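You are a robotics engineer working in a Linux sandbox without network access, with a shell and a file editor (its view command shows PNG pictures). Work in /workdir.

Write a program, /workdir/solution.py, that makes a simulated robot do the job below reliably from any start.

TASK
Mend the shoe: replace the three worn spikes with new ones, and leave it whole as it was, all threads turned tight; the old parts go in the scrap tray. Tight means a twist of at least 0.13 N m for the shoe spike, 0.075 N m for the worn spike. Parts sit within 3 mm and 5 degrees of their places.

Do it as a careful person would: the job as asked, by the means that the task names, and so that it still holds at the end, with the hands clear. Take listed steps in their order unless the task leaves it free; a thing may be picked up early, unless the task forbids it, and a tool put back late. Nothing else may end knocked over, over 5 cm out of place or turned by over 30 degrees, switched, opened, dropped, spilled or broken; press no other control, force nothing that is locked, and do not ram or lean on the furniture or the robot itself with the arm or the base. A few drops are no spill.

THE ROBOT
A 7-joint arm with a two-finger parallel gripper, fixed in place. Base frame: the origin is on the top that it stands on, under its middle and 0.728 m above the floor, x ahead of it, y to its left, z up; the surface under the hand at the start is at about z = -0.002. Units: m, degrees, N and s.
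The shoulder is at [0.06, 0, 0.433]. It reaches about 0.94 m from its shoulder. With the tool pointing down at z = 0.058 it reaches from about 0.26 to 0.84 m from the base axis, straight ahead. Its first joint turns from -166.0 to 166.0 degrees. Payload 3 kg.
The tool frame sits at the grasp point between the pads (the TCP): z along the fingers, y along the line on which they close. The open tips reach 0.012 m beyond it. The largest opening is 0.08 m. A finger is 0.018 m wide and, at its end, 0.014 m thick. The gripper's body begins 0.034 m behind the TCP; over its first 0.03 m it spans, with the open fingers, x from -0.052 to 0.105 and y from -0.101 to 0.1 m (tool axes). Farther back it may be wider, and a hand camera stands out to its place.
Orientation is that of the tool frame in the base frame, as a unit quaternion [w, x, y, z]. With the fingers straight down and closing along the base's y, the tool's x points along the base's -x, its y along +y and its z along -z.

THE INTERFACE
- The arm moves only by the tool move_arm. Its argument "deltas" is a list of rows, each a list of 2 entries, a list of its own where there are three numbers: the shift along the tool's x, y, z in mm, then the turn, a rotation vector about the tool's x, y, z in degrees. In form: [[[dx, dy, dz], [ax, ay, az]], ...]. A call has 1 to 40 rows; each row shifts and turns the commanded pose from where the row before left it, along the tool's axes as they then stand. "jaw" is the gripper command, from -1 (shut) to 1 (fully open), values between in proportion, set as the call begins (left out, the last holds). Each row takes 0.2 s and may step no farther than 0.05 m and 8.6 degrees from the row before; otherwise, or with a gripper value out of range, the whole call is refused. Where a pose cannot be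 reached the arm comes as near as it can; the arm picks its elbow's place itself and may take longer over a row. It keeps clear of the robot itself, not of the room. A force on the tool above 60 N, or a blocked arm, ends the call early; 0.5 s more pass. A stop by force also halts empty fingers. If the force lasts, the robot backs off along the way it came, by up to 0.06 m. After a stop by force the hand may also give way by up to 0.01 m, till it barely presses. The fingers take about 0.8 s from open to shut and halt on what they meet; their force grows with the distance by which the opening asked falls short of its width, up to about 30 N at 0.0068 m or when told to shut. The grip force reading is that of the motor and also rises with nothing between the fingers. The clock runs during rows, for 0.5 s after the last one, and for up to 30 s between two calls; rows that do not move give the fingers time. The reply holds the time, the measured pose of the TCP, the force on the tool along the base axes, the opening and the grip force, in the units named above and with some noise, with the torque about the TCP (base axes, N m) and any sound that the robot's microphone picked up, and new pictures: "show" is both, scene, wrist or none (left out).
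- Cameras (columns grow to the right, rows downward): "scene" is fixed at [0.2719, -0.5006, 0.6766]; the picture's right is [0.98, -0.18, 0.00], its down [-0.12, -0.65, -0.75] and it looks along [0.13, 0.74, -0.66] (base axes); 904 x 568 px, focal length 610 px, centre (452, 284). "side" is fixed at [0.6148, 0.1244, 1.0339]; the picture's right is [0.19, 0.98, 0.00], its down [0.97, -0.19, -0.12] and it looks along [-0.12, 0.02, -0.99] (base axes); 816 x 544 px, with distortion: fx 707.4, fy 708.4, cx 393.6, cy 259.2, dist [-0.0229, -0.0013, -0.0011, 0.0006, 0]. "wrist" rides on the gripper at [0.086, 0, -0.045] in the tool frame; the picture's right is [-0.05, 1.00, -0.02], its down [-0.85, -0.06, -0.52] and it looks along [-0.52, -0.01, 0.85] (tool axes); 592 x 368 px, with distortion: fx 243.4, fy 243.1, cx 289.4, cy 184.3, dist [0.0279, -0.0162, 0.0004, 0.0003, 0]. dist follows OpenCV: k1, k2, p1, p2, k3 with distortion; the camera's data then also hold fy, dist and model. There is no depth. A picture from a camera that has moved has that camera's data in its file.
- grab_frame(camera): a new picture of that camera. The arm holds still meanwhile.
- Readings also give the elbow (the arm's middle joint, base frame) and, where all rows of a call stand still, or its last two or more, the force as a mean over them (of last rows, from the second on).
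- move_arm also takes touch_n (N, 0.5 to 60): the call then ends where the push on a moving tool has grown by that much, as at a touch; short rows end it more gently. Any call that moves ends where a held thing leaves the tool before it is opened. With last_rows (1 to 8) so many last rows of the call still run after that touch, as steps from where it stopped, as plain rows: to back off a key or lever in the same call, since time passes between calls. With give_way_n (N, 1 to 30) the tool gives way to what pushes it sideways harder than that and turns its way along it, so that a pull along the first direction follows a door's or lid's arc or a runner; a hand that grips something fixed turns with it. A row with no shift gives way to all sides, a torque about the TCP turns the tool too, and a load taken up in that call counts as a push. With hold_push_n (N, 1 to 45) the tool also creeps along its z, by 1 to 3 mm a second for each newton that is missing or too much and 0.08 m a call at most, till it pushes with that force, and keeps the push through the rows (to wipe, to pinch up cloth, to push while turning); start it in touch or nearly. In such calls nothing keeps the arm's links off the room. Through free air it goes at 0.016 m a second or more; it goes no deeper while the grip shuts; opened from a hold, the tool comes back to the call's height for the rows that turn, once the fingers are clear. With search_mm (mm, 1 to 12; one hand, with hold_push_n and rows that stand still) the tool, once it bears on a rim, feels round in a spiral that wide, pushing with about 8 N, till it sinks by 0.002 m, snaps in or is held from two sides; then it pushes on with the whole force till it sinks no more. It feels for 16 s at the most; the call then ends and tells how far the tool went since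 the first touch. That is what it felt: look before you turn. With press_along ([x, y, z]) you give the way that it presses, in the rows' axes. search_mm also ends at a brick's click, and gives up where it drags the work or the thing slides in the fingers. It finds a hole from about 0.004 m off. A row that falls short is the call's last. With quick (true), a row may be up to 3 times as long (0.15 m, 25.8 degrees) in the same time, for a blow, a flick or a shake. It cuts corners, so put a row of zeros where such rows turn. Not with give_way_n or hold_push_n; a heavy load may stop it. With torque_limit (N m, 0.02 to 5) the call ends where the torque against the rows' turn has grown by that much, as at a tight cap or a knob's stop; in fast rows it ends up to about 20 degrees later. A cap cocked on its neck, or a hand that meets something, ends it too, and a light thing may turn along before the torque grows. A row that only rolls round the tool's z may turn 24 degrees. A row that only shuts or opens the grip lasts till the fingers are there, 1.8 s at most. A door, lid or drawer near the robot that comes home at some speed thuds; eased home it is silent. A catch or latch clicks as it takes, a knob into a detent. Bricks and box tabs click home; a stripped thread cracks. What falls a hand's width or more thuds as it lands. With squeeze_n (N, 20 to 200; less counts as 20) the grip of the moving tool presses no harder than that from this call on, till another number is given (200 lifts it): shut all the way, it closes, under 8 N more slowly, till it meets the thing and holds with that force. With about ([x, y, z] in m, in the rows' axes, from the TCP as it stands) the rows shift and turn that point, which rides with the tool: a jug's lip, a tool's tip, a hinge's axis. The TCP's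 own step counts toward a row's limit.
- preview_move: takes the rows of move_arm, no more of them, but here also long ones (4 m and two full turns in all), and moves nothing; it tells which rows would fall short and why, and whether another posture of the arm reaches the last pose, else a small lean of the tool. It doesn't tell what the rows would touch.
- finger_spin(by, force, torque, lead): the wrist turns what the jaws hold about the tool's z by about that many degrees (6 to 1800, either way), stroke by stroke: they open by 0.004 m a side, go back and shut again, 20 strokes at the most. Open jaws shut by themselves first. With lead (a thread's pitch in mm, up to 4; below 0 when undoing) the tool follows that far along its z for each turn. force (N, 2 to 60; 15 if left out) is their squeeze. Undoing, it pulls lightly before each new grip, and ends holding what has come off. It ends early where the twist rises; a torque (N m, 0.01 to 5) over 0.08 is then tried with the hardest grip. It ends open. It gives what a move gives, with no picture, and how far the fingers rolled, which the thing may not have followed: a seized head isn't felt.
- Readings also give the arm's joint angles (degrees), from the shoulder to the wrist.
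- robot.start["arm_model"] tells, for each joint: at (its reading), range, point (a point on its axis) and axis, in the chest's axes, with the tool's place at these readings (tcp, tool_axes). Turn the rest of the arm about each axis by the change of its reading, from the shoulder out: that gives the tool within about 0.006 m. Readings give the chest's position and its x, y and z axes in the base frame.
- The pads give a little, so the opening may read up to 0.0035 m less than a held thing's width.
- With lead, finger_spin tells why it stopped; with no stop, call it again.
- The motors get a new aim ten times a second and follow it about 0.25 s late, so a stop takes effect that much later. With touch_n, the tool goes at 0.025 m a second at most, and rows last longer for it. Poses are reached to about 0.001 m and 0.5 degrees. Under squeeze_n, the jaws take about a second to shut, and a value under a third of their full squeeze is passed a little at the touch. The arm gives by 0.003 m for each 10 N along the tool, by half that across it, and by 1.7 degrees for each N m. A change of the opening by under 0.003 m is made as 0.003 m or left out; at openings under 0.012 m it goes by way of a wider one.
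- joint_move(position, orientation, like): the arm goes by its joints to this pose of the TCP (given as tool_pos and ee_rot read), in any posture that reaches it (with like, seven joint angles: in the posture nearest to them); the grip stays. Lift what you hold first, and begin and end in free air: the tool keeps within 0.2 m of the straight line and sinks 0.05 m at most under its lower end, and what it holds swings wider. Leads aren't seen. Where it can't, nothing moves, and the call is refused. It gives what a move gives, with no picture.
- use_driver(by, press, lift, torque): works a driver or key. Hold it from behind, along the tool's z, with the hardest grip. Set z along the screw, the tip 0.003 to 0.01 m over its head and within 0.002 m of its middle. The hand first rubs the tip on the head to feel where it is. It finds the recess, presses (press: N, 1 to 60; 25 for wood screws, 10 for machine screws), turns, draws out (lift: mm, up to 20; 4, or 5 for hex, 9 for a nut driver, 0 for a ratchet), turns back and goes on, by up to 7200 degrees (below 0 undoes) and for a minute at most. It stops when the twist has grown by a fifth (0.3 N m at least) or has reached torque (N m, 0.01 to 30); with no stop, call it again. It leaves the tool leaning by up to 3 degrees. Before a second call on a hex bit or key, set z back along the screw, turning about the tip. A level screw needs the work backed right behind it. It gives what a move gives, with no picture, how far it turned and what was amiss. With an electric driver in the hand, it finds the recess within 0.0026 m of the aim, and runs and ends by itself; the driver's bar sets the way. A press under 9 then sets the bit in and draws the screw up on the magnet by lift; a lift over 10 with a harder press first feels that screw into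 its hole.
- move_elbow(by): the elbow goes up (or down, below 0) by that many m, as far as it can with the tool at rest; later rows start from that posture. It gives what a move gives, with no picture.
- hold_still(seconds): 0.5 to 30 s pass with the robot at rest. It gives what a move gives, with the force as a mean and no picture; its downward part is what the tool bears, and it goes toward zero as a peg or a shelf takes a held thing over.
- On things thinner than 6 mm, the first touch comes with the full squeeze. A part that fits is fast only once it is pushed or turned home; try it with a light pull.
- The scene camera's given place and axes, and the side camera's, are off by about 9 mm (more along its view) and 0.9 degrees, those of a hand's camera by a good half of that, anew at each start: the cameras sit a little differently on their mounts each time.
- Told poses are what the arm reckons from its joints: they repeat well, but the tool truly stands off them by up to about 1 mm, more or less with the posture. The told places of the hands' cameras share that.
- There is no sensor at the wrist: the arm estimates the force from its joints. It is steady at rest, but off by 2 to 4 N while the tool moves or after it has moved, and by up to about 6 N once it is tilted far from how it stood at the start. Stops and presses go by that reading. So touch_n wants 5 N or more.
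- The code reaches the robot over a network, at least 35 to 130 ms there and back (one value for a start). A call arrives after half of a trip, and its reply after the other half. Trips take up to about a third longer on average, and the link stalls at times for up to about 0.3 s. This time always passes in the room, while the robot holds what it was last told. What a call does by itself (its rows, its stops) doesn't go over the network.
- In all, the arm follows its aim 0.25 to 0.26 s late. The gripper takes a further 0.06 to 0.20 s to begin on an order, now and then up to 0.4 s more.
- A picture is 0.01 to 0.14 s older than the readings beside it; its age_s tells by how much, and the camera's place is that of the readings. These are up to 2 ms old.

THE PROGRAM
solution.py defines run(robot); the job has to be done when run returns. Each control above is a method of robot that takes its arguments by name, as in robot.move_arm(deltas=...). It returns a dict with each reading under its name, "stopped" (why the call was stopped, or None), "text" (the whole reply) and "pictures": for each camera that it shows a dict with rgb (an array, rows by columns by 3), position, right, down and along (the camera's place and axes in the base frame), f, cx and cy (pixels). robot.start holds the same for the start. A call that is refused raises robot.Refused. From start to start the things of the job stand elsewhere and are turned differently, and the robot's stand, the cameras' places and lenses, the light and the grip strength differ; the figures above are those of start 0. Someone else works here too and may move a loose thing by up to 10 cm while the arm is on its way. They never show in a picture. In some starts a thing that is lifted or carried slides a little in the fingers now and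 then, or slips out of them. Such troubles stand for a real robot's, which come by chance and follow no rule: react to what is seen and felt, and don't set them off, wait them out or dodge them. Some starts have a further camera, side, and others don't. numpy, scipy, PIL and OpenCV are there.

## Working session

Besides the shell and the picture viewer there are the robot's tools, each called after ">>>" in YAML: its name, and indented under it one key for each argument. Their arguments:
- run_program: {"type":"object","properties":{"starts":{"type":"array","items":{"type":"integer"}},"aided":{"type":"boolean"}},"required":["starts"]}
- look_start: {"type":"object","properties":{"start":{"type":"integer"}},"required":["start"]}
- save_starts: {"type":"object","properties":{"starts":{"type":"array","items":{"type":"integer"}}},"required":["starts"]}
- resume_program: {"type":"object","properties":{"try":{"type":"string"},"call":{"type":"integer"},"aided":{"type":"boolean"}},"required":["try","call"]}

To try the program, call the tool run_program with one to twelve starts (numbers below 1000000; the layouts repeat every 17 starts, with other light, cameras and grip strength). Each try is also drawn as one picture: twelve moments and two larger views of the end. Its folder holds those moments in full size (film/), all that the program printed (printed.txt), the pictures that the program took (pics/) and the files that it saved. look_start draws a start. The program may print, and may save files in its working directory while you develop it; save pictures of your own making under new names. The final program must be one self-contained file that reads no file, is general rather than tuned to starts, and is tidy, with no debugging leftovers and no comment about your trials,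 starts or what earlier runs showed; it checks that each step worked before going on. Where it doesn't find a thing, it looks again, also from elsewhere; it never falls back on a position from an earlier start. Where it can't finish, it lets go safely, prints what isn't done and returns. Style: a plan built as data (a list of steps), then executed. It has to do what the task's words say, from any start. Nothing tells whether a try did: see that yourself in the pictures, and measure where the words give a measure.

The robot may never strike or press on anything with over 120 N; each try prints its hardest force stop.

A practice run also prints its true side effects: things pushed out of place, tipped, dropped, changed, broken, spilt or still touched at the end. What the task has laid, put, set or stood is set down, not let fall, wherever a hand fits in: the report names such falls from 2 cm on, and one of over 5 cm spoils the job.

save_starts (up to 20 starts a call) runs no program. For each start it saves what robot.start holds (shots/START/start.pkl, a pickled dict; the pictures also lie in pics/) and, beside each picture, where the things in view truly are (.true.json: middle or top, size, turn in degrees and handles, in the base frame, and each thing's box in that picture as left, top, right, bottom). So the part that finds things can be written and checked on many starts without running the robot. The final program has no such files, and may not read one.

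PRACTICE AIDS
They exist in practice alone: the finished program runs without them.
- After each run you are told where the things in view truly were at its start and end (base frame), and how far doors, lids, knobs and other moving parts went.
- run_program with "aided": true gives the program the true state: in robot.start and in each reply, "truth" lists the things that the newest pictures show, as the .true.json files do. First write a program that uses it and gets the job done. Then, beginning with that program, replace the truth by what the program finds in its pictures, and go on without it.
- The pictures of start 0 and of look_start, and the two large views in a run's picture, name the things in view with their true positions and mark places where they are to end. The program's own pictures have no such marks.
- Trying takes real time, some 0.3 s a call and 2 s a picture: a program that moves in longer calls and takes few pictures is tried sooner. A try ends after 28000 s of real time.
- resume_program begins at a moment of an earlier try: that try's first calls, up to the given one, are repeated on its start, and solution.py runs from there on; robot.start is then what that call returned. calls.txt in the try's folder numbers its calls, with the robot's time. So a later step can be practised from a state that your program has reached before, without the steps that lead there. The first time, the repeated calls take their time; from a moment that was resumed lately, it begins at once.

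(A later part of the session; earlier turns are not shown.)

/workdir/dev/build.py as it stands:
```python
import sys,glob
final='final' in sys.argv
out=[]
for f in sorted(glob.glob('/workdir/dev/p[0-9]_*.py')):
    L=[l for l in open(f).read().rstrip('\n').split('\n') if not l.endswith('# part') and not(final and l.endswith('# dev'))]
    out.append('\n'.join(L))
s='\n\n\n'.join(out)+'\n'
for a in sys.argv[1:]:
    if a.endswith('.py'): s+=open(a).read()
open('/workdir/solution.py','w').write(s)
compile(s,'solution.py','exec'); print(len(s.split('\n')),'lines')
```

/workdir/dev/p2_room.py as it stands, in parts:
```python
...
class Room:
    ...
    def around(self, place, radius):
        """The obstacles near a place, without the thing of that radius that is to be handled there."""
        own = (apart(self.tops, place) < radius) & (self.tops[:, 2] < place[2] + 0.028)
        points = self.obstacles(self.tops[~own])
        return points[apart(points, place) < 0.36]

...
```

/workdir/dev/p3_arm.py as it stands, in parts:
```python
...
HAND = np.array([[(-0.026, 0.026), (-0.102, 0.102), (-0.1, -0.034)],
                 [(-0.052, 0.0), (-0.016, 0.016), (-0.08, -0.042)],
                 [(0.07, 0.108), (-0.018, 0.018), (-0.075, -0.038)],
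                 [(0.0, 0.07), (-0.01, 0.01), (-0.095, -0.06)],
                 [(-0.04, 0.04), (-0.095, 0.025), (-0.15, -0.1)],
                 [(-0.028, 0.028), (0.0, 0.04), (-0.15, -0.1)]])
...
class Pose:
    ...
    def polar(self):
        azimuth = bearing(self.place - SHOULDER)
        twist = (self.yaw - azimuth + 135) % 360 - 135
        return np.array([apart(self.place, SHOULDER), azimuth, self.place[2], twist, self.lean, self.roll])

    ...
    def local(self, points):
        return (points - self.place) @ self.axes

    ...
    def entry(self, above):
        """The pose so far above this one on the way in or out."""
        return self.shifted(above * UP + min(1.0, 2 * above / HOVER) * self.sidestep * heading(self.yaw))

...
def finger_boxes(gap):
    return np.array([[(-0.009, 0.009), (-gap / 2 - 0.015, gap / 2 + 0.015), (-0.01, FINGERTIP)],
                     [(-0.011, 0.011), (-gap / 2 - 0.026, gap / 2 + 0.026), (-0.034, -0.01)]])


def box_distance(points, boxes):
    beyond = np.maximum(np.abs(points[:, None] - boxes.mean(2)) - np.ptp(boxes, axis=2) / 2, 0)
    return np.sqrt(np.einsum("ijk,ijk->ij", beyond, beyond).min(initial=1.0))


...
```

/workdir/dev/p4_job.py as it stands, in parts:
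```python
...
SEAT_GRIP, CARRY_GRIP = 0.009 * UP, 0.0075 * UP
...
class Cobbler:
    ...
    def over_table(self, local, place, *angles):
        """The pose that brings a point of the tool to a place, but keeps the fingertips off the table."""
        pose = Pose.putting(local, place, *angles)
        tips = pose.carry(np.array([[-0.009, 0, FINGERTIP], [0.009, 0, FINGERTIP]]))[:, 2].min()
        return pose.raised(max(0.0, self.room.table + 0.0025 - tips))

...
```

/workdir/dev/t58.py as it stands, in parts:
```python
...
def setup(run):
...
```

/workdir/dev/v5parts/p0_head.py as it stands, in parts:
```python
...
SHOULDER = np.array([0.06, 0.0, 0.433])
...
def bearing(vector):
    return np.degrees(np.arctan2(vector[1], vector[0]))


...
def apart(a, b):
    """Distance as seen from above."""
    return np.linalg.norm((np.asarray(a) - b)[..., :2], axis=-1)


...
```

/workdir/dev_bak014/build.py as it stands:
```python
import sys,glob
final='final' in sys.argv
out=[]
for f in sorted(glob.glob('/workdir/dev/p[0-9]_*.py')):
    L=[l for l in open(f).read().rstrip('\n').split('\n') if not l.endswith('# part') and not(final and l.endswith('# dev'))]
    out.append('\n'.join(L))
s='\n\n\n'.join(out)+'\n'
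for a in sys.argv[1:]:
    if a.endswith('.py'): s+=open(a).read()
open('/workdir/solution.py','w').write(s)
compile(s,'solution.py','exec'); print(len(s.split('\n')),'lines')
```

```bash
cd /workdir/dev; export PYTHONPATH=.:$PYTHONPATH OMP_NUM_THREADS=1; (timeout 560 python t58.py 037_start7010 044_start8013 035_start6007 024_start40 030_start3015 030_start4001 043_start7078 043_start7027 043_start7095 > /tmp/a.txt 2>&1 &  timeout 560 python t58.py 043_start7044 043_start7061 028_start48 030_start3006 043_start6015 043_start7018 030_start4005 043_start7048 043_start7065 > /tmp/b.txt 2>&1; wait); cat /tmp/a.txt /tmp/b.txt
```

```text
037_start7010 [0.179 0.266 0.   ] tier 0.0035 gap 0.080 #0 side -0.01 off [ 0.  23.5  7.5] ang [19. -5.  0.] room 10.9 way min 7.0 last 5.9 14s
044_start8013 [0.179 0.266 0.   ] tier 0.007 gap 0.080 #0 side -0.01 off [-0.  23.7  7.5] ang [19. -5.  0.] room 11.3 way min 7.3 last 7.3 6s
035_start6007 [0.179 0.266 0.   ] tier 0.0035 gap 0.080 #0 side -0.01 off [-0.  23.8  7.5] ang [19. -5.  0.] room 11.7 way min 6.6 last 6.8 14s
024_start40 [0.178 0.266 0.002] tier 0.007 gap 0.080 #0 side -0.01 off [ 0.  23.6  7.5] ang [19. -5.  0.] room 11.6 way min 8.6 last 8.5 6s
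030_start3015 [0.179 0.266 0.002] tier 0.007 gap 0.080 #0 side -0.01 off [ 0.  23.6  7.5] ang [19. -5.  0.] room 11.4 way min 6.5 last 8.3 5s
030_start4001 [0.179 0.266 0.002] tier 0.001 gap 0.033 #6 side 0.0 off [-0.   0.   7.5] ang [ 25. -10.   0.] room 1.4 way min 2.1 last 1.4 47s
030_start4001 [0.265 0.252 0.   ] tier 0.007 gap 0.033 #0 side -0.005 off [ 0.  -0.   7.5] ang [85. -5.  0.] room 24.0 way min 24.7 last 24.0 1s
043_start7078 [0.179 0.267 0.002] tier 0.007 gap 0.080 #0 side -0.01 off [ 0.  23.7  7.5] ang [19. -5.  0.] room 8.1 way min 7.0 last 7.2 6s
043_start7027 [0.178 0.265 0.002] tier 0.007 gap 0.080 #0 side -0.01 off [ 0.  23.6  7.5] ang [19. -5.  0.] room 13.8 way min 7.0 last 7.5 6s
043_start7095 [0.179 0.267 0.003] tier 0.007 gap 0.080 #0 side -0.01 off [ 0.  23.7  7.5] ang [19. -5.  0.] room 12.5 way min 7.4 last 7.7 5s
043_start7044 [ 0.181  0.266 -0.004] tier 0.007 gap 0.080 #0 side -0.01 off [ 0.4 23.6 12.5] ang [19. -5.  0.] room 8.5 way min 7.5 last 7.6 6s
043_start7061 [0.18  0.266 0.002] tier 0.007 gap 0.080 #0 side -0.005 off [-4.  23.7  7.5] ang [20. -5.  0.] room 9.9 way min 7.0 last 7.2 8s
028_start48 [0.17  0.309 0.006] tier 0.007 gap 0.080 #1 side -0.01 off [  0.3 -24.7   8.1] ang [-72. -25.   0.] room 10.1 way min 7.2 last 8.9 10s
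030_start3006 [0.172 0.309 0.007] tier 0.007 gap 0.080 #1 side -0.01 off [ -0.  -24.8   7.5] ang [-34. -10.   0.] room 9.4 way min 8.4 last 9.4 8s
043_start6015 [0.175 0.318 0.01 ] tier 0.0035 gap 0.080 #0 side 0.005 off [ 0.  24.7  7.5] ang [166.  15.   0.] room 5.9 way min 5.9 last 5.9 19s
043_start7018 [0.17  0.31  0.005] tier 0.007 gap 0.080 #1 side -0.01 off [  1.1 -24.9   9.9] ang [-72. -25.   0.] room 10.0 way min 7.1 last 8.8 10s
030_start4005 [0.27  0.214 0.003] tier 0.0035 gap 0.032 #0 side 0.0 off [ 0.3 -0.   8.4] ang [ 15. -20.   0.] room 5.8 way min 3.5 last 4.8 16s
043_start7048 [0.271 0.216 0.003] tier 0.0035 gap 0.032 #0 side 0.0 off [0.5 0.  8.9] ang [ 15. -20.   0.] room 4.7 way min 4.5 last 4.7 20s
043_start7065 [0.27  0.215 0.003] tier 0.007 gap 0.080 #3 side -0.015 off [-2.3 24.3 11.1] ang [ 20. -25.   0.] room 7.7 way min 7.0 last 7.7 15s
```

```bash
cd /workdir/runs; for s in 7010 7027 7044 7061 7078 7095; do grep -E "'jaw': -1\} \[0\.(1[6-9]|20)[0-9]*, 0\.2[56]" 043_start$s/log.txt | cut -c1-200; done; cd ../dev; cat > t62.py <<'EOF'
from t58 import *
for run in sys.argv[1:]:
    st,c,P=setup(run); arm,room=c.arm,c.room; place=P[0]; obs=room.around(place,2.2*c.scout.radius); n=len(room.fixed[apart(room.fixed,place)<0.36]); print(run)
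    for tw,lean,side in ((25,-5,-0.01),(25,0,-0.015),(25,0,-0.02),(30,0,-0.015)):
        g=replace(c.over_table(CARRY_GRIP+[0,(0.08-c.opening)/2,0],place,bearing(place-SHOULDER)+tw,lean),sidestep=side)
        for z in (0,0.0075,0.03):
            p=g.entry(z); f=lambda o:[round(1000*box_distance(p.local(o),b[None])) for b in np.vstack([HAND,finger_boxes(0.08)])]
            print(' ',g.polar[3:5].round(),side,z,'ped',f(obs[:n]),'map',f(obs[n:]))
EOF
PYTHONPATH=.:$PYTHONPATH python t62.py 037_start7010 030_start4001
```

```text
 875.5  219    . move_arm {'deltas': 1, 'jaw': -1} [0.2012, 0.2553, 0.0104] [15. -5. -0.] 0.0218 [-1.1, 0.4, 2.7] 0.02 [60, 47, 0, 160, -2, -32, -14]
 870.5  241    . move_arm {'deltas': 1, 'jaw': -1} [0.203, 0.258, 0.0099] [30. -5.  0.] 0.0222 [1.4, 1.3, -0.3] 0.14 [56, 46, 2, 160, -3, -30, -31]
 891.4  222    . move_arm {'deltas': 1, 'jaw': -1} [0.2006, 0.2567, 0.0115] [14. -5.  0.] 0.0221 [-1.2, 0.1, 1.1] -0.14 [59, 46, 0, 160, -2, -31, -14]
 869.6  225    . move_arm {'deltas': 1, 'jaw': -1} [0.2017, 0.2557, 0.01] [15. -5. -0.] 0.0221 [-1.7, 0.0, 0.3] 0.17 [60, 47, 0, 160, -3, -32, -14]
1075.1  315    . move_arm {'deltas': 1, 'jaw': -1} [0.2004, 0.2558, 0.0103] [15. -5. -0.] 0.0224 [1.9, 2.0, 0.2] -0.13 [59, 47, 1, 160, -1, -31, -16]
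 895.0  252    . move_arm {'deltas': 1, 'jaw': -1} [0.2017, 0.2554, 0.0096] [15. -5. -0.] 0.0219 [-0.8, 0.3, 0.2] -0.09 [59, 47, 0, 160, -2, -32, -15]
037_start7010
  [29. -5.] -0.01 0 ped [9, 54, 36, 43, 28, 16, 35, 32] map [12, 10, 30, 44, 9, 21, 19, 20]
  [29. -5.] -0.01 0.0075 ped [5, 50, 36, 43, 30, 17, 30, 28] map [7, 6, 36, 44, 14, 26, 15, 22]
  [29. -5.] -0.01 0.03 ped [2, 47, 36, 43, 43, 36, 27, 21] map [4, 5, 36, 47, 24, 34, 22, 21]
  [29.  0.] -0.015 0 ped [18, 58, 36, 43, 29, 22, 36, 34] map [14, 11, 36, 41, 0, 11, 20, 22]
  [29.  0.] -0.015 0.0075 ped [11, 53, 36, 43, 31, 21, 29, 27] map [12, 7, 36, 44, 6, 18, 12, 23]
  [29.  0.] -0.015 0.03 ped [3, 48, 36, 43, 46, 38, 21, 19] map [5, 3, 36, 49, 19, 29, 21, 20]
  [29.  0.] -0.02 0 ped [18, 58, 36, 43, 29, 22, 36, 34] map [14, 11, 36, 41, 0, 11, 20, 22]
  [29.  0.] -0.02 0.0075 ped [8, 51, 36, 43, 31, 20, 26, 24] map [10, 8, 36, 44, 9, 21, 10, 21]
  [29.  0.] -0.02 0.03 ped [0, 45, 36, 43, 46, 38, 17, 14] map [0, 8, 36, 48, 23, 33, 20, 15]
  [34.  0.] -0.015 0 ped [12, 59, 42, 47, 33, 23, 34, 30] map [12, 10, 39, 39, 0, 9, 20, 22]
  [34.  0.] -0.015 0.0075 ped [4, 54, 42, 47, 35, 23, 26, 23] map [6, 6, 43, 46, 4, 16, 12, 23]
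  [34.  0.] -0.015 0.03 ped [0, 49, 43, 47, 48, 40, 19, 16] map [0, 1, 44, 52, 17, 27, 21, 16]
030_start4001
  [29. -5.] -0.01 0 ped [12, 56, 35, 43, 28, 17, 37, 34] map [10, 11, 31, 45, 9, 20, 0, 11]
  [29. -5.] -0.01 0.0075 ped [7, 51, 36, 43, 30, 18, 32, 30] map [6, 7, 33, 45, 14, 20, 0, 18]
  [29. -5.] -0.01 0.03 ped [4, 48, 36, 43, 44, 37, 29, 23] map [4, 4, 33, 45, 22, 33, 19, 22]
  [29.  0.] -0.015 0 ped [21, 60, 35, 43, 30, 24, 39, 36] map [14, 13, 33, 41, 0, 11, 0, 12]
  [29.  0.] -0.015 0.0075 ped [13, 54, 35, 43, 32, 23, 31, 29] map [9, 8, 33, 45, 7, 19, 0, 19]
  [29.  0.] -0.015 0.03 ped [6, 49, 36, 43, 47, 40, 24, 21] map [3, 2, 33, 45, 17, 28, 19, 20]
  [29.  0.] -0.02 0 ped [21, 60, 35, 43, 30, 24, 39, 36] map [14, 13, 33, 41, 0, 11, 0, 12]
  [29.  0.] -0.02 0.0075 ped [11, 53, 36, 43, 32, 22, 28, 27] map [6, 9, 33, 45, 9, 21, 0, 19]
  [29.  0.] -0.02 0.03 ped [1, 46, 36, 43, 47, 39, 19, 16] map [0, 7, 33, 45, 21, 33, 19, 16]
  [34.  0.] -0.015 0 ped [14, 61, 42, 47, 33, 25, 36, 33] map [11, 12, 40, 38, 0, 9, 3, 12]
  [34.  0.] -0.015 0.0075 ped [7, 55, 42, 47, 35, 24, 28, 26] map [5, 7, 43, 45, 5, 17, 0, 19]
  [34.  0.] -0.015 0.03 ped [0, 51, 43, 47, 49, 41, 21, 18] map [0, 1, 43, 49, 16, 26, 19, 18]
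```

```bash
cd /workdir/dev && python build.py
```

```text
1721 lines
```

>>> run_program:
  starts: [8013,7078,3015,4001,8030,8047,8064,8017,8034,8038,8055,8033]
  aided: true

```text
start 8013: the program ran to its end; ended at 1156 s after 585 calls; force stops 0; side effects: none; picture: runs/047_start8013/film.png
truly, at the start (base frame, m): shoe spike middle [0.199, 0.34, 0.141], turned -131.0 degrees; shoe spike middle [0.209, 0.396, 0.141], turned -131.0 degrees; shoe spike middle [0.073, 0.351, 0.0], turned -63.0 degrees; shoe spike middle [0.244, 0.433, 0.141], turned -131.0 degrees; shoe spike middle [0.034, 0.323, 0.0], turned -144.0 degrees; shoe spike middle [0.179, 0.266, 0.0], turned -146.0 degrees; shoe spike middle [0.369, 0.497, 0.141], turned -131.0 degrees; worn spike middle [0.331, 0.529, 0.141], turned -131.0 degrees; worn spike middle [0.253, 0.357, 0.141], turned -131.0 degrees; worn spike middle [0.285, 0.398, 0.141], turned -131.0 degrees; spike scrap top [0.414, 0.636, -0.004], turned -140.0 degrees
truly, at the end (base frame, m): shoe spike middle [0.199, 0.34, 0.141], turned -131.0 degrees; shoe spike middle [0.209, 0.396, 0.141], turned -131.0 degrees; shoe spike middle [0.285, 0.398, 0.141], turned 40.0 degrees; shoe spike middle [0.244, 0.433, 0.141], turned -130.0 degrees; shoe spike middle [0.253, 0.357, 0.141], turned -112.0 degrees; shoe spike middle [0.331, 0.529, 0.141], turned -83.0 degrees; shoe spike middle [0.369, 0.497, 0.141], turned -131.0 degrees; worn spike middle [0.438, 0.651, 0.004], turned 25.0 degrees; worn spike middle [0.399, 0.664, 0.004], turned -65.0 degrees; worn spike middle [0.413, 0.637, 0.004], turned 11.0 degrees; spike scrap top [0.415, 0.637, -0.004], turned -140.0 degrees; scrap tray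 middle [0.415, 0.637, 0.004], turned -140.0 degrees
The shoe is mended.
clock 1156 cpu 210 real 2247 pics 88

start 7078: the program ran to its end; ended at 1076 s after 516 calls; force stops 0; side effects: none; picture: runs/047_start7078/film.png
truly, at the start (base frame, m): shoe spike middle [0.199, 0.34, 0.141], turned -131.0 degrees; shoe spike middle [0.209, 0.396, 0.141], turned -131.0 degrees; shoe spike middle [0.073, 0.351, 0.0], turned -63.0 degrees; shoe spike middle [0.244, 0.433, 0.141], turned -131.0 degrees; shoe spike middle [0.034, 0.323, 0.0], turned -144.0 degrees; shoe spike middle [0.179, 0.266, 0.0], turned -146.0 degrees; shoe spike middle [0.369, 0.497, 0.141], turned -131.0 degrees; worn spike middle [0.331, 0.529, 0.141], turned -131.0 degrees; worn spike middle [0.253, 0.357, 0.141], turned -131.0 degrees; worn spike middle [0.285, 0.398, 0.141], turned -131.0 degrees; spike scrap top [0.414, 0.636, -0.004], turned -140.0 degrees; spike block middle [0.13, 0.182, 0.0], turned 19.0 degrees
truly, at the end (base frame, m): shoe spike middle [0.199, 0.34, 0.141], turned -130.0 degrees; shoe spike middle [0.209, 0.396, 0.141], turned -131.0 degrees; shoe spike middle [0.285, 0.398, 0.141], turned 46.0 degrees; shoe spike middle [0.244, 0.433, 0.141], turned -131.0 degrees; shoe spike middle [0.331, 0.529, 0.141], turned 124.0 degrees; shoe spike middle [0.253, 0.357, 0.141], turned -78.0 degrees; shoe spike middle [0.369, 0.497, 0.141], turned -131.0 degrees; worn spike middle [0.416, 0.639, 0.004], turned 1.0 degrees; worn spike middle [0.441, 0.653, 0.004], turned -157.0 degrees; worn spike middle [0.401, 0.663, 0.004], turned -63.0 degrees; spike scrap top [0.415, 0.638, -0.004], turned -140.0 degrees; scrap tray middle [0.415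, 0.638, 0.004], turned -140.0 degrees
The shoe is mended.
clock 1076 cpu 189 real 1812 pics 76

start 3015: the program ran to its end; ended at 1097 s after 514 calls; force stops 0; side effects: none; picture: runs/047_start3015/film.png
truly, at the start (base frame, m): shoe spike middle [0.199, 0.34, 0.141], turned -131.0 degrees; shoe spike middle [0.209, 0.396, 0.141], turned -131.0 degrees; shoe spike middle [0.073, 0.351, 0.0], turned -63.0 degrees; shoe spike middle [0.244, 0.433, 0.141], turned -131.0 degrees; shoe spike middle [0.034, 0.323, 0.0], turned -144.0 degrees; shoe spike middle [0.179, 0.266, 0.0], turned -146.0 degrees; shoe spike middle [0.369, 0.497, 0.141], turned -131.0 degrees; worn spike middle [0.331, 0.529, 0.141], turned -131.0 degrees; worn spike middle [0.253, 0.357, 0.141], turned -131.0 degrees; worn spike middle [0.285, 0.398, 0.141], turned -131.0 degrees; spike scrap top [0.414, 0.636, -0.004], turned -140.0 degrees
truly, at the end (base frame, m): shoe spike middle [0.199, 0.34, 0.141], turned -130.0 degrees; shoe spike middle [0.209, 0.396, 0.141], turned -131.0 degrees; shoe spike middle [0.285, 0.398, 0.141], turned 50.0 degrees; shoe spike middle [0.244, 0.433, 0.141], turned -131.0 degrees; shoe spike middle [0.331, 0.529, 0.141], turned 127.0 degrees; shoe spike middle [0.253, 0.357, 0.141], turned -77.0 degrees; shoe spike middle [0.369, 0.497, 0.141], turned -131.0 degrees; worn spike middle [0.414, 0.638, 0.004], turned 23.0 degrees; worn spike middle [0.399, 0.664, 0.004], turned -64.0 degrees; worn spike middle [0.44, 0.653, 0.004], turned 38.0 degrees; spike scrap top [0.414, 0.637, -0.004], turned -140.0 degrees; spike block middle [0.13, 0.182, 0.0], turned 19.0 degrees; scrap tray middle [0.414, 0.637, 0.004],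 turned -140.0 degrees
The shoe is mended.
clock 1097 cpu 199 real 1828 pics 76

start 4001: the program ran to its end; ended at 1079 s after 513 calls; force stops 0; side effects: none; picture: runs/047_start4001/film.png
truly, at the start (base frame, m): shoe spike middle [0.199, 0.34, 0.141], turned -131.0 degrees; shoe spike middle [0.209, 0.396, 0.141], turned -131.0 degrees; shoe spike middle [0.073, 0.351, 0.0], turned -63.0 degrees; shoe spike middle [0.245, 0.433, 0.141], turned -131.0 degrees; shoe spike middle [0.034, 0.323, 0.0], turned -144.0 degrees; shoe spike middle [0.179, 0.266, 0.0], turned -146.0 degrees; shoe spike middle [0.369, 0.497, 0.141], turned -131.0 degrees; worn spike middle [0.331, 0.529, 0.141], turned -131.0 degrees; worn spike middle [0.253, 0.357, 0.141], turned -131.0 degrees; worn spike middle [0.285, 0.398, 0.141], turned -131.0 degrees; spike scrap top [0.414, 0.636, -0.004], turned -140.0 degrees; spike block middle [0.13, 0.182, 0.0], turned 19.0 degrees
truly, at the end (base frame, m): shoe spike middle [0.199, 0.34, 0.141], turned -131.0 degrees; shoe spike middle [0.209, 0.396, 0.141], turned -130.0 degrees; shoe spike middle [0.285, 0.398, 0.141], turned 50.0 degrees; shoe spike middle [0.245, 0.433, 0.141], turned -130.0 degrees; shoe spike middle [0.331, 0.529, 0.141], turned 124.0 degrees; shoe spike middle [0.253, 0.357, 0.141], turned -78.0 degrees; shoe spike middle [0.369, 0.497, 0.141], turned -130.0 degrees; worn spike middle [0.415, 0.637, 0.004], turned 22.0 degrees; worn spike middle [0.442, 0.653, 0.004], turned -157.0 degrees; worn spike middle [0.399, 0.663, 0.004], turned -61.0 degrees; spike scrap top [0.415, 0.637, -0.004], turned -140.0 degrees; spike block middle [0.13, 0.182, 0.0], turned 19.0 degrees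; scrap tray middle [0.415, 0.637, 0.004], turned -140.0 degrees
The shoe is mended.
clock 1079 cpu 187 real 1777 pics 76

start 8030: the program ran to its end; ended at 1091 s after 515 calls; force stops 0; side effects: none; picture: runs/047_start8030/film.png
truly, at the start (base frame, m): shoe spike middle [0.199, 0.34, 0.141], turned -131.0 degrees; shoe spike middle [0.209, 0.396, 0.141], turned -131.0 degrees; shoe spike middle [0.073, 0.351, 0.0], turned -63.0 degrees; shoe spike middle [0.244, 0.433, 0.141], turned -131.0 degrees; shoe spike middle [0.034, 0.323, 0.0], turned -144.0 degrees; shoe spike middle [0.179, 0.266, 0.0], turned -146.0 degrees; shoe spike middle [0.369, 0.497, 0.141], turned -131.0 degrees; worn spike middle [0.331, 0.529, 0.141], turned -131.0 degrees; worn spike middle [0.253, 0.357, 0.141], turned -131.0 degrees; worn spike middle [0.285, 0.398, 0.141], turned -131.0 degrees; spike scrap top [0.414, 0.636, -0.004], turned -140.0 degrees; spike block middle [0.13, 0.182, 0.0], turned 19.0 degrees
truly, at the end (base frame, m): shoe spike middle [0.199, 0.34, 0.141], turned -131.0 degrees; shoe spike middle [0.209, 0.396, 0.141], turned -131.0 degrees; shoe spike middle [0.331, 0.529, 0.141], turned 52.0 degrees; shoe spike middle [0.244, 0.433, 0.141], turned -131.0 degrees; shoe spike middle [0.285, 0.398, 0.141], turned 122.0 degrees; shoe spike middle [0.253, 0.357, 0.141], turned -75.0 degrees; shoe spike middle [0.369, 0.497, 0.141], turned -130.0 degrees; worn spike middle [0.416, 0.638, 0.004], turned 23.0 degrees; worn spike middle [0.441, 0.653, 0.004], turned -157.0 degrees; worn spike middle [0.4, 0.663, 0.004], turned -62.0 degrees; spike scrap top [0.416, 0.638, -0.004], turned -140.0 degrees; spike block middle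 [0.13, 0.182, 0.0], turned 19.0 degrees; scrap tray middle [0.416, 0.638, 0.004], turned -140.0 degrees
The shoe is mended.
clock 1091 cpu 206 real 1768 pics 76

start 8047: the program ran to its end; ended at 1126 s after 525 calls; force stops 0; side effects: none; picture: runs/047_start8047/film.png
truly, at the start (base frame, m): shoe spike middle [0.199, 0.34, 0.141], turned -131.0 degrees; shoe spike middle [0.209, 0.396, 0.141], turned -131.0 degrees; shoe spike middle [0.073, 0.351, 0.0], turned -63.0 degrees; shoe spike middle [0.244, 0.433, 0.141], turned -131.0 degrees; shoe spike middle [0.034, 0.323, 0.0], turned -144.0 degrees; shoe spike middle [0.179, 0.266, 0.0], turned -146.0 degrees; shoe spike middle [0.369, 0.497, 0.141], turned -131.0 degrees; worn spike middle [0.331, 0.529, 0.141], turned -131.0 degrees; worn spike middle [0.253, 0.357, 0.141], turned -131.0 degrees; worn spike middle [0.285, 0.398, 0.141], turned -131.0 degrees; spike scrap top [0.414, 0.636, -0.004], turned -140.0 degrees
truly, at the end (base frame, m): shoe spike middle [0.199, 0.34, 0.141], turned -130.0 degrees; shoe spike middle [0.209, 0.396, 0.141], turned -131.0 degrees; shoe spike middle [0.285, 0.398, 0.141], turned 50.0 degrees; shoe spike middle [0.244, 0.433, 0.141], turned -131.0 degrees; shoe spike middle [0.331, 0.529, 0.141], turned 125.0 degrees; shoe spike middle [0.253, 0.357, 0.141], turned -77.0 degrees; shoe spike middle [0.369, 0.497, 0.141], turned -130.0 degrees; worn spike middle [0.414, 0.636, 0.004], turned 38.0 degrees; worn spike middle [0.441, 0.652, 0.004], turned -157.0 degrees; worn spike middle [0.398, 0.661, 0.004], turned -63.0 degrees; spike scrap top [0.414, 0.636, -0.004], turned -140.0 degrees; spike block middle [0.13, 0.182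, 0.0], turned 19.0 degrees
The shoe is mended.
clock 1126 cpu 237 real 1913 pics 76

start 8064: the program ran to its end; ended at 1854 s after 3068 calls; force stops 0; side effects: none; picture: runs/047_start8064/film.png
truly, at the start (base frame, m): shoe spike middle [0.199, 0.34, 0.141], turned -131.0 degrees; shoe spike middle [0.209, 0.396, 0.141], turned -131.0 degrees; shoe spike middle [0.073, 0.351, 0.0], turned -63.0 degrees; shoe spike middle [0.245, 0.433, 0.141], turned -131.0 degrees; shoe spike middle [0.034, 0.323, 0.0], turned -144.0 degrees; shoe spike middle [0.179, 0.266, 0.0], turned -146.0 degrees; shoe spike middle [0.369, 0.497, 0.141], turned -131.0 degrees; worn spike middle [0.331, 0.529, 0.141], turned -131.0 degrees; worn spike middle [0.253, 0.357, 0.141], turned -131.0 degrees; worn spike middle [0.285, 0.398, 0.141], turned -131.0 degrees; spike scrap top [0.414, 0.636, -0.004], turned -140.0 degrees
truly, at the end (base frame, m): shoe spike middle [0.199, 0.34, 0.141], turned -130.0 degrees; shoe spike middle [0.209, 0.396, 0.141], turned -131.0 degrees; shoe spike middle [0.253, 0.357, 0.141], turned 71.0 degrees; shoe spike middle [0.245, 0.433, 0.141], turned -131.0 degrees; shoe spike middle [0.331, 0.529, 0.141], turned 129.0 degrees; shoe spike middle [0.285, 0.398, 0.141], turned -74.0 degrees; shoe spike middle [0.369, 0.497, 0.141], turned -131.0 degrees; worn spike middle [0.414, 0.638, 0.004], turned 23.0 degrees; worn spike middle [0.399, 0.665, 0.004], turned -65.0 degrees; worn spike middle [0.44, 0.653, 0.004], turned 39.0 degrees; spike scrap top [0.415, 0.638, -0.004], turned -140.0 degrees; scrap tray middle [0.415, 0.638, 0.004], turned -140.0 degrees
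The shoe is mended.
clock 1854 cpu 265 real 2791 pics 121

start 8017: the program ran to its end; ended at 1453 s after 779 calls; force stops 0; side effects: none; picture: runs/047_start8017/film.png
truly, at the start (base frame, m): shoe spike middle [0.349, 0.219, 0.136], turned -95.0 degrees; shoe spike middle [0.325, 0.267, 0.136], turned -95.0 degrees; shoe spike middle [0.54, 0.427, 0.001], turned -55.0 degrees; shoe spike middle [0.332, 0.316, 0.136], turned -95.0 degrees; shoe spike middle [0.487, 0.028, 0.001], turned -57.0 degrees; shoe spike middle [0.272, 0.215, 0.001], turned 168.0 degrees; shoe spike middle [0.392, 0.435, 0.136], turned -95.0 degrees; worn spike middle [0.344, 0.439, 0.136], turned -95.0 degrees; worn spike middle [0.383, 0.312, 0.136], turned -95.0 degrees; worn spike middle [0.381, 0.262, 0.136], turned -95.0 degrees; spike scrap top [0.419, 0.6, -0.002], turned -75.0 degrees; spike block middle [0.338, 0.035, 0.001], turned 38.0 degrees
truly, at the end (base frame, m): shoe spike middle [0.349, 0.219, 0.136], turned -94.0 degrees; shoe spike middle [0.325, 0.267, 0.136], turned -94.0 degrees; shoe spike middle [0.344, 0.439, 0.136], turned -8.0 degrees; shoe spike middle [0.332, 0.316, 0.136], turned -95.0 degrees; shoe spike middle [0.381, 0.262, 0.136], turned 61.0 degrees; shoe spike middle [0.383, 0.312, 0.136], turned -31.0 degrees; shoe spike middle [0.392, 0.435, 0.136], turned -95.0 degrees; worn spike middle [0.391, 0.601, 0.005], turned -112.0 degrees; worn spike middle [0.42, 0.601, 0.005], turned -97.0 degrees; worn spike middle [0.434, 0.576, 0.005], turned -62.0 degrees; spike scrap top [0.419, 0.6, -0.002], turned -75.0 degrees; scrap tray middle [0.419, 0.6, 0.005], turned -75.0 degrees
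The shoe is mended.
clock 1453 cpu 227 real 2233 pics 122

start 8034: the program ran to its end; ended at 1547 s after 731 calls; force stops 0; side effects: none; picture: runs/047_start8034/film.png
truly, at the start (base frame, m): shoe spike middle [0.349, 0.219, 0.136], turned -95.0 degrees; shoe spike middle [0.325, 0.267, 0.136], turned -95.0 degrees; shoe spike middle [0.54, 0.427, 0.001], turned -55.0 degrees; shoe spike middle [0.332, 0.316, 0.136], turned -95.0 degrees; shoe spike middle [0.487, 0.028, 0.001], turned -57.0 degrees; shoe spike middle [0.272, 0.215, 0.001], turned 168.0 degrees; shoe spike middle [0.392, 0.435, 0.136], turned -95.0 degrees; worn spike middle [0.344, 0.439, 0.136], turned -95.0 degrees; worn spike middle [0.383, 0.312, 0.136], turned -95.0 degrees; worn spike middle [0.381, 0.262, 0.136], turned -95.0 degrees; spike scrap top [0.419, 0.6, -0.002], turned -75.0 degrees; spike block middle [0.338, 0.035, 0.001], turned 38.0 degrees
truly, at the end (base frame, m): shoe spike middle [0.349, 0.219, 0.136], turned -94.0 degrees; shoe spike middle [0.325, 0.267, 0.136], turned -95.0 degrees; shoe spike middle [0.344, 0.439, 0.136], turned 64.0 degrees; shoe spike middle [0.332, 0.316, 0.136], turned -95.0 degrees; shoe spike middle [0.383, 0.312, 0.136], turned 57.0 degrees; shoe spike middle [0.313, 0.206, 0.002], turned 141.0 degrees; shoe spike middle [0.392, 0.435, 0.136], turned -95.0 degrees; worn spike middle [0.42, 0.603, 0.005], turned -22.0 degrees; worn spike middle [0.433, 0.578, 0.005], turned -22.0 degrees; worn spike middle [0.419, 0.632, 0.005], turned -23.0 degrees; spike scrap top [0.42, 0.603, -0.002], turned -75.0 degrees; spike block middle [0.338, 0.035, 0.001], turned 38.0 degrees
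Not done: start new spike 3 in its thread; turn new spike 3 tight
clock 1547 cpu 481 real 2441 pics 116

start 8038: the program ran to its end; ended at 1124 s after 572 calls; force stops 0; side effects: none; picture: runs/047_start8038/film.png
truly, at the start (base frame, m): shoe spike middle [0.243, 0.699, 0.004], turned -81.0 degrees; shoe spike middle [0.24, 0.388, 0.132], turned -134.0 degrees; shoe spike middle [0.278, 0.35, 0.132], turned -134.0 degrees; shoe spike middle [0.274, 0.42, 0.132], turned -134.0 degrees; shoe spike middle [0.171, 0.309, 0.004], turned -179.0 degrees; shoe spike middle [0.289, 0.272, 0.004], turned 39.0 degrees; shoe spike middle [0.391, 0.472, 0.132], turned -134.0 degrees; worn spike middle [0.228, 0.338, 0.132], turned -134.0 degrees; worn spike middle [0.358, 0.503, 0.132], turned -134.0 degrees; worn spike middle [0.31, 0.386, 0.132], turned -134.0 degrees; spike scrap top [0.5, 0.627, 0.001], turned -134.0 degrees
truly, at the end (base frame, m): shoe spike middle [0.31, 0.386, 0.132], turned 29.0 degrees; shoe spike middle [0.24, 0.388, 0.132], turned -134.0 degrees; shoe spike middle [0.278, 0.35, 0.132], turned -134.0 degrees; shoe spike middle [0.274, 0.42, 0.132], turned -134.0 degrees; shoe spike middle [0.228, 0.338, 0.132], turned 30.0 degrees; shoe spike middle [0.358, 0.503, 0.132], turned 168.0 degrees; shoe spike middle [0.391, 0.472, 0.132], turned -134.0 degrees; worn spike middle [0.514, 0.605, 0.007], turned 174.0 degrees; worn spike middle [0.501, 0.628, 0.007], turned 137.0 degrees; worn spike middle [0.477, 0.615, 0.007], turned -69.0 degrees; spike scrap top [0.5, 0.627, 0.001], turned -134.0 degrees; spike block middle [0.114, 0.22, 0.003], turned -80.0 degrees
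The shoe is mended.
clock 1124 cpu 247 real 1911 pics 88

start 8055: the program ran to its end; ended at 1292 s after 692 calls; force stops 0; side effects: none; picture: runs/047_start8055/film.png
truly, at the start (base frame, m): shoe spike middle [0.243, 0.699, 0.004], turned -81.0 degrees; shoe spike middle [0.24, 0.388, 0.132], turned -134.0 degrees; shoe spike middle [0.278, 0.35, 0.132], turned -134.0 degrees; shoe spike middle [0.274, 0.42, 0.132], turned -134.0 degrees; shoe spike middle [0.171, 0.309, 0.004], turned -179.0 degrees; shoe spike middle [0.289, 0.272, 0.004], turned 39.0 degrees; shoe spike middle [0.391, 0.472, 0.132], turned -134.0 degrees; worn spike middle [0.228, 0.338, 0.132], turned -134.0 degrees; worn spike middle [0.358, 0.503, 0.132], turned -134.0 degrees; worn spike middle [0.31, 0.386, 0.132], turned -134.0 degrees; spike scrap top [0.5, 0.627, 0.001], turned -134.0 degrees
truly, at the end (base frame, m): shoe spike middle [0.31, 0.386, 0.132], turned 43.0 degrees; shoe spike middle [0.24, 0.388, 0.132], turned -134.0 degrees; shoe spike middle [0.278, 0.35, 0.133], turned -133.0 degrees; shoe spike middle [0.274, 0.42, 0.132], turned -134.0 degrees; shoe spike middle [0.358, 0.503, 0.132], turned -13.0 degrees; shoe spike middle [0.228, 0.338, 0.133], turned 143.0 degrees; shoe spike middle [0.391, 0.472, 0.132], turned -134.0 degrees; worn spike middle [0.502, 0.628, 0.007], turned 83.0 degrees; worn spike middle [0.477, 0.615, 0.007], turned -109.0 degrees; worn spike middle [0.515, 0.605, 0.007], turned 158.0 degrees; spike scrap top [0.501, 0.628, 0.001], turned -134.0 degrees; scrap tray middle [0.501, 0.628, 0.007], turned -134.0 degrees
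The shoe is mended.
clock 1292 cpu 219 real 2009 pics 114

start 8033: the program ran to its end; ended at 1181 s after 575 calls; force stops 0; side effects: none; picture: runs/047_start8033/film.png
truly, at the start (base frame, m): shoe spike middle [0.228, 0.308, 0.14], turned -131.0 degrees; shoe spike middle [0.237, 0.362, 0.14], turned -131.0 degrees; shoe spike middle [0.281, 0.325, 0.14], turned -131.0 degrees; shoe spike middle [0.272, 0.4, 0.14], turned -131.0 degrees; shoe spike middle [0.295, 0.221, 0.001], turned -165.0 degrees; shoe spike middle [0.081, 0.409, 0.001], turned 96.0 degrees; shoe spike middle [0.404, 0.36, 0.001], turned -178.0 degrees; worn spike middle [0.313, 0.365, 0.14], turned -131.0 degrees; worn spike middle [0.356, 0.495, 0.14], turned -131.0 degrees; worn spike middle [0.394, 0.463, 0.14], turned -131.0 degrees; spike scrap top [0.539, 0.604, -0.003], turned -144.0 degrees; spike block middle [0.148, 0.161, 0.0], turned 96.0 degrees
truly, at the end (base frame, m): shoe spike middle [0.228, 0.308, 0.14], turned -130.0 degrees; shoe spike middle [0.237, 0.362, 0.14], turned -130.0 degrees; shoe spike middle [0.281, 0.325, 0.14], turned -129.0 degrees; shoe spike middle [0.272, 0.4, 0.14], turned -129.0 degrees; shoe spike middle [0.356, 0.495, 0.14], turned -152.0 degrees; shoe spike middle [0.394, 0.463, 0.14], turned 91.0 degrees; shoe spike middle [0.313, 0.365, 0.14], turned -177.0 degrees; worn spike middle [0.554, 0.579, 0.005], turned 154.0 degrees; worn spike middle [0.515, 0.591, 0.005], turned -122.0 degrees; worn spike middle [0.539, 0.606, 0.005], turned -97.0 degrees; spike scrap top [0.539, 0.604, -0.003], turned -144.0 degrees; spike block middle [0.148, 0.161, 0.0], turned 96.0 degrees
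The shoe is mended.
clock 1181 cpu 228 real 1944 pics 87
```

```bash
cd /workdir/dev && cp final_v5.py ../solution.py; N=$(ls ../runs | sort | tail -1 | cut -c1-3); for d in ../runs/${N}_*; do echo "== $d  noway: $(grep -c 'no way' $d/log.txt)"; grep TROUBLE $d/log.txt | cut -c1-150; done
```

```text
== ../runs/047_start3015  noway: 0
== ../runs/047_start4001  noway: 0
== ../runs/047_start7078  noway: 0
== ../runs/047_start8013  noway: 0
 340.2  132 TROUBLE start new spike 1 in its thread the new spike is not where it was expected
== ../runs/047_start8017  noway: 0
 350.0  121 TROUBLE start new spike 1 in its thread the spike slipped out of the fingers
== ../runs/047_start8030  noway: 0
== ../runs/047_start8033  noway: 0
== ../runs/047_start8034  noway: 6
 872.4  200 TROUBLE start new spike 3 in its thread the fingers closed on nothing
 929.5  204 TROUBLE start new spike 3 in its thread no loose new spike is to be seen
1041.2  254 TROUBLE start new spike 3 in its thread the spike lies where the hand can't get at it
1110.5  299 TROUBLE start new spike 3 in its thread the spike lies where the hand can't get at it
1177.8  345 TROUBLE start new spike 3 in its thread the spike lies where the hand can't get at it
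1246.7  393 TROUBLE start new spike 3 in its thread the spike lies where the hand can't get at it
1314.3  435 TROUBLE start new spike 3 in its thread the spike lies where the hand can't get at it
1376.8  476 TROUBLE start new spike 3 in its thread the spike lies where the hand can't get at it
== ../runs/047_start8038  noway: 1
 819.9  221 TROUBLE start new spike 3 in its thread the arm did not get to its place (out of reach)
== ../runs/047_start8047  noway: 0
== ../runs/047_start8055  noway: 2
 323.3  117 TROUBLE start new spike 1 in its thread the new spike is not where it was expected
 978.2  201 TROUBLE start new spike 3 in its thread the spike slipped out of the fingers
== ../runs/047_start8064  noway: 2
 606.0  170 TROUBLE start new spike 2 in its thread the spike slipped out of the fingers
1309.2  237 TROUBLE start new spike 3 in its thread the arm did not get to its place (out of reach)
```

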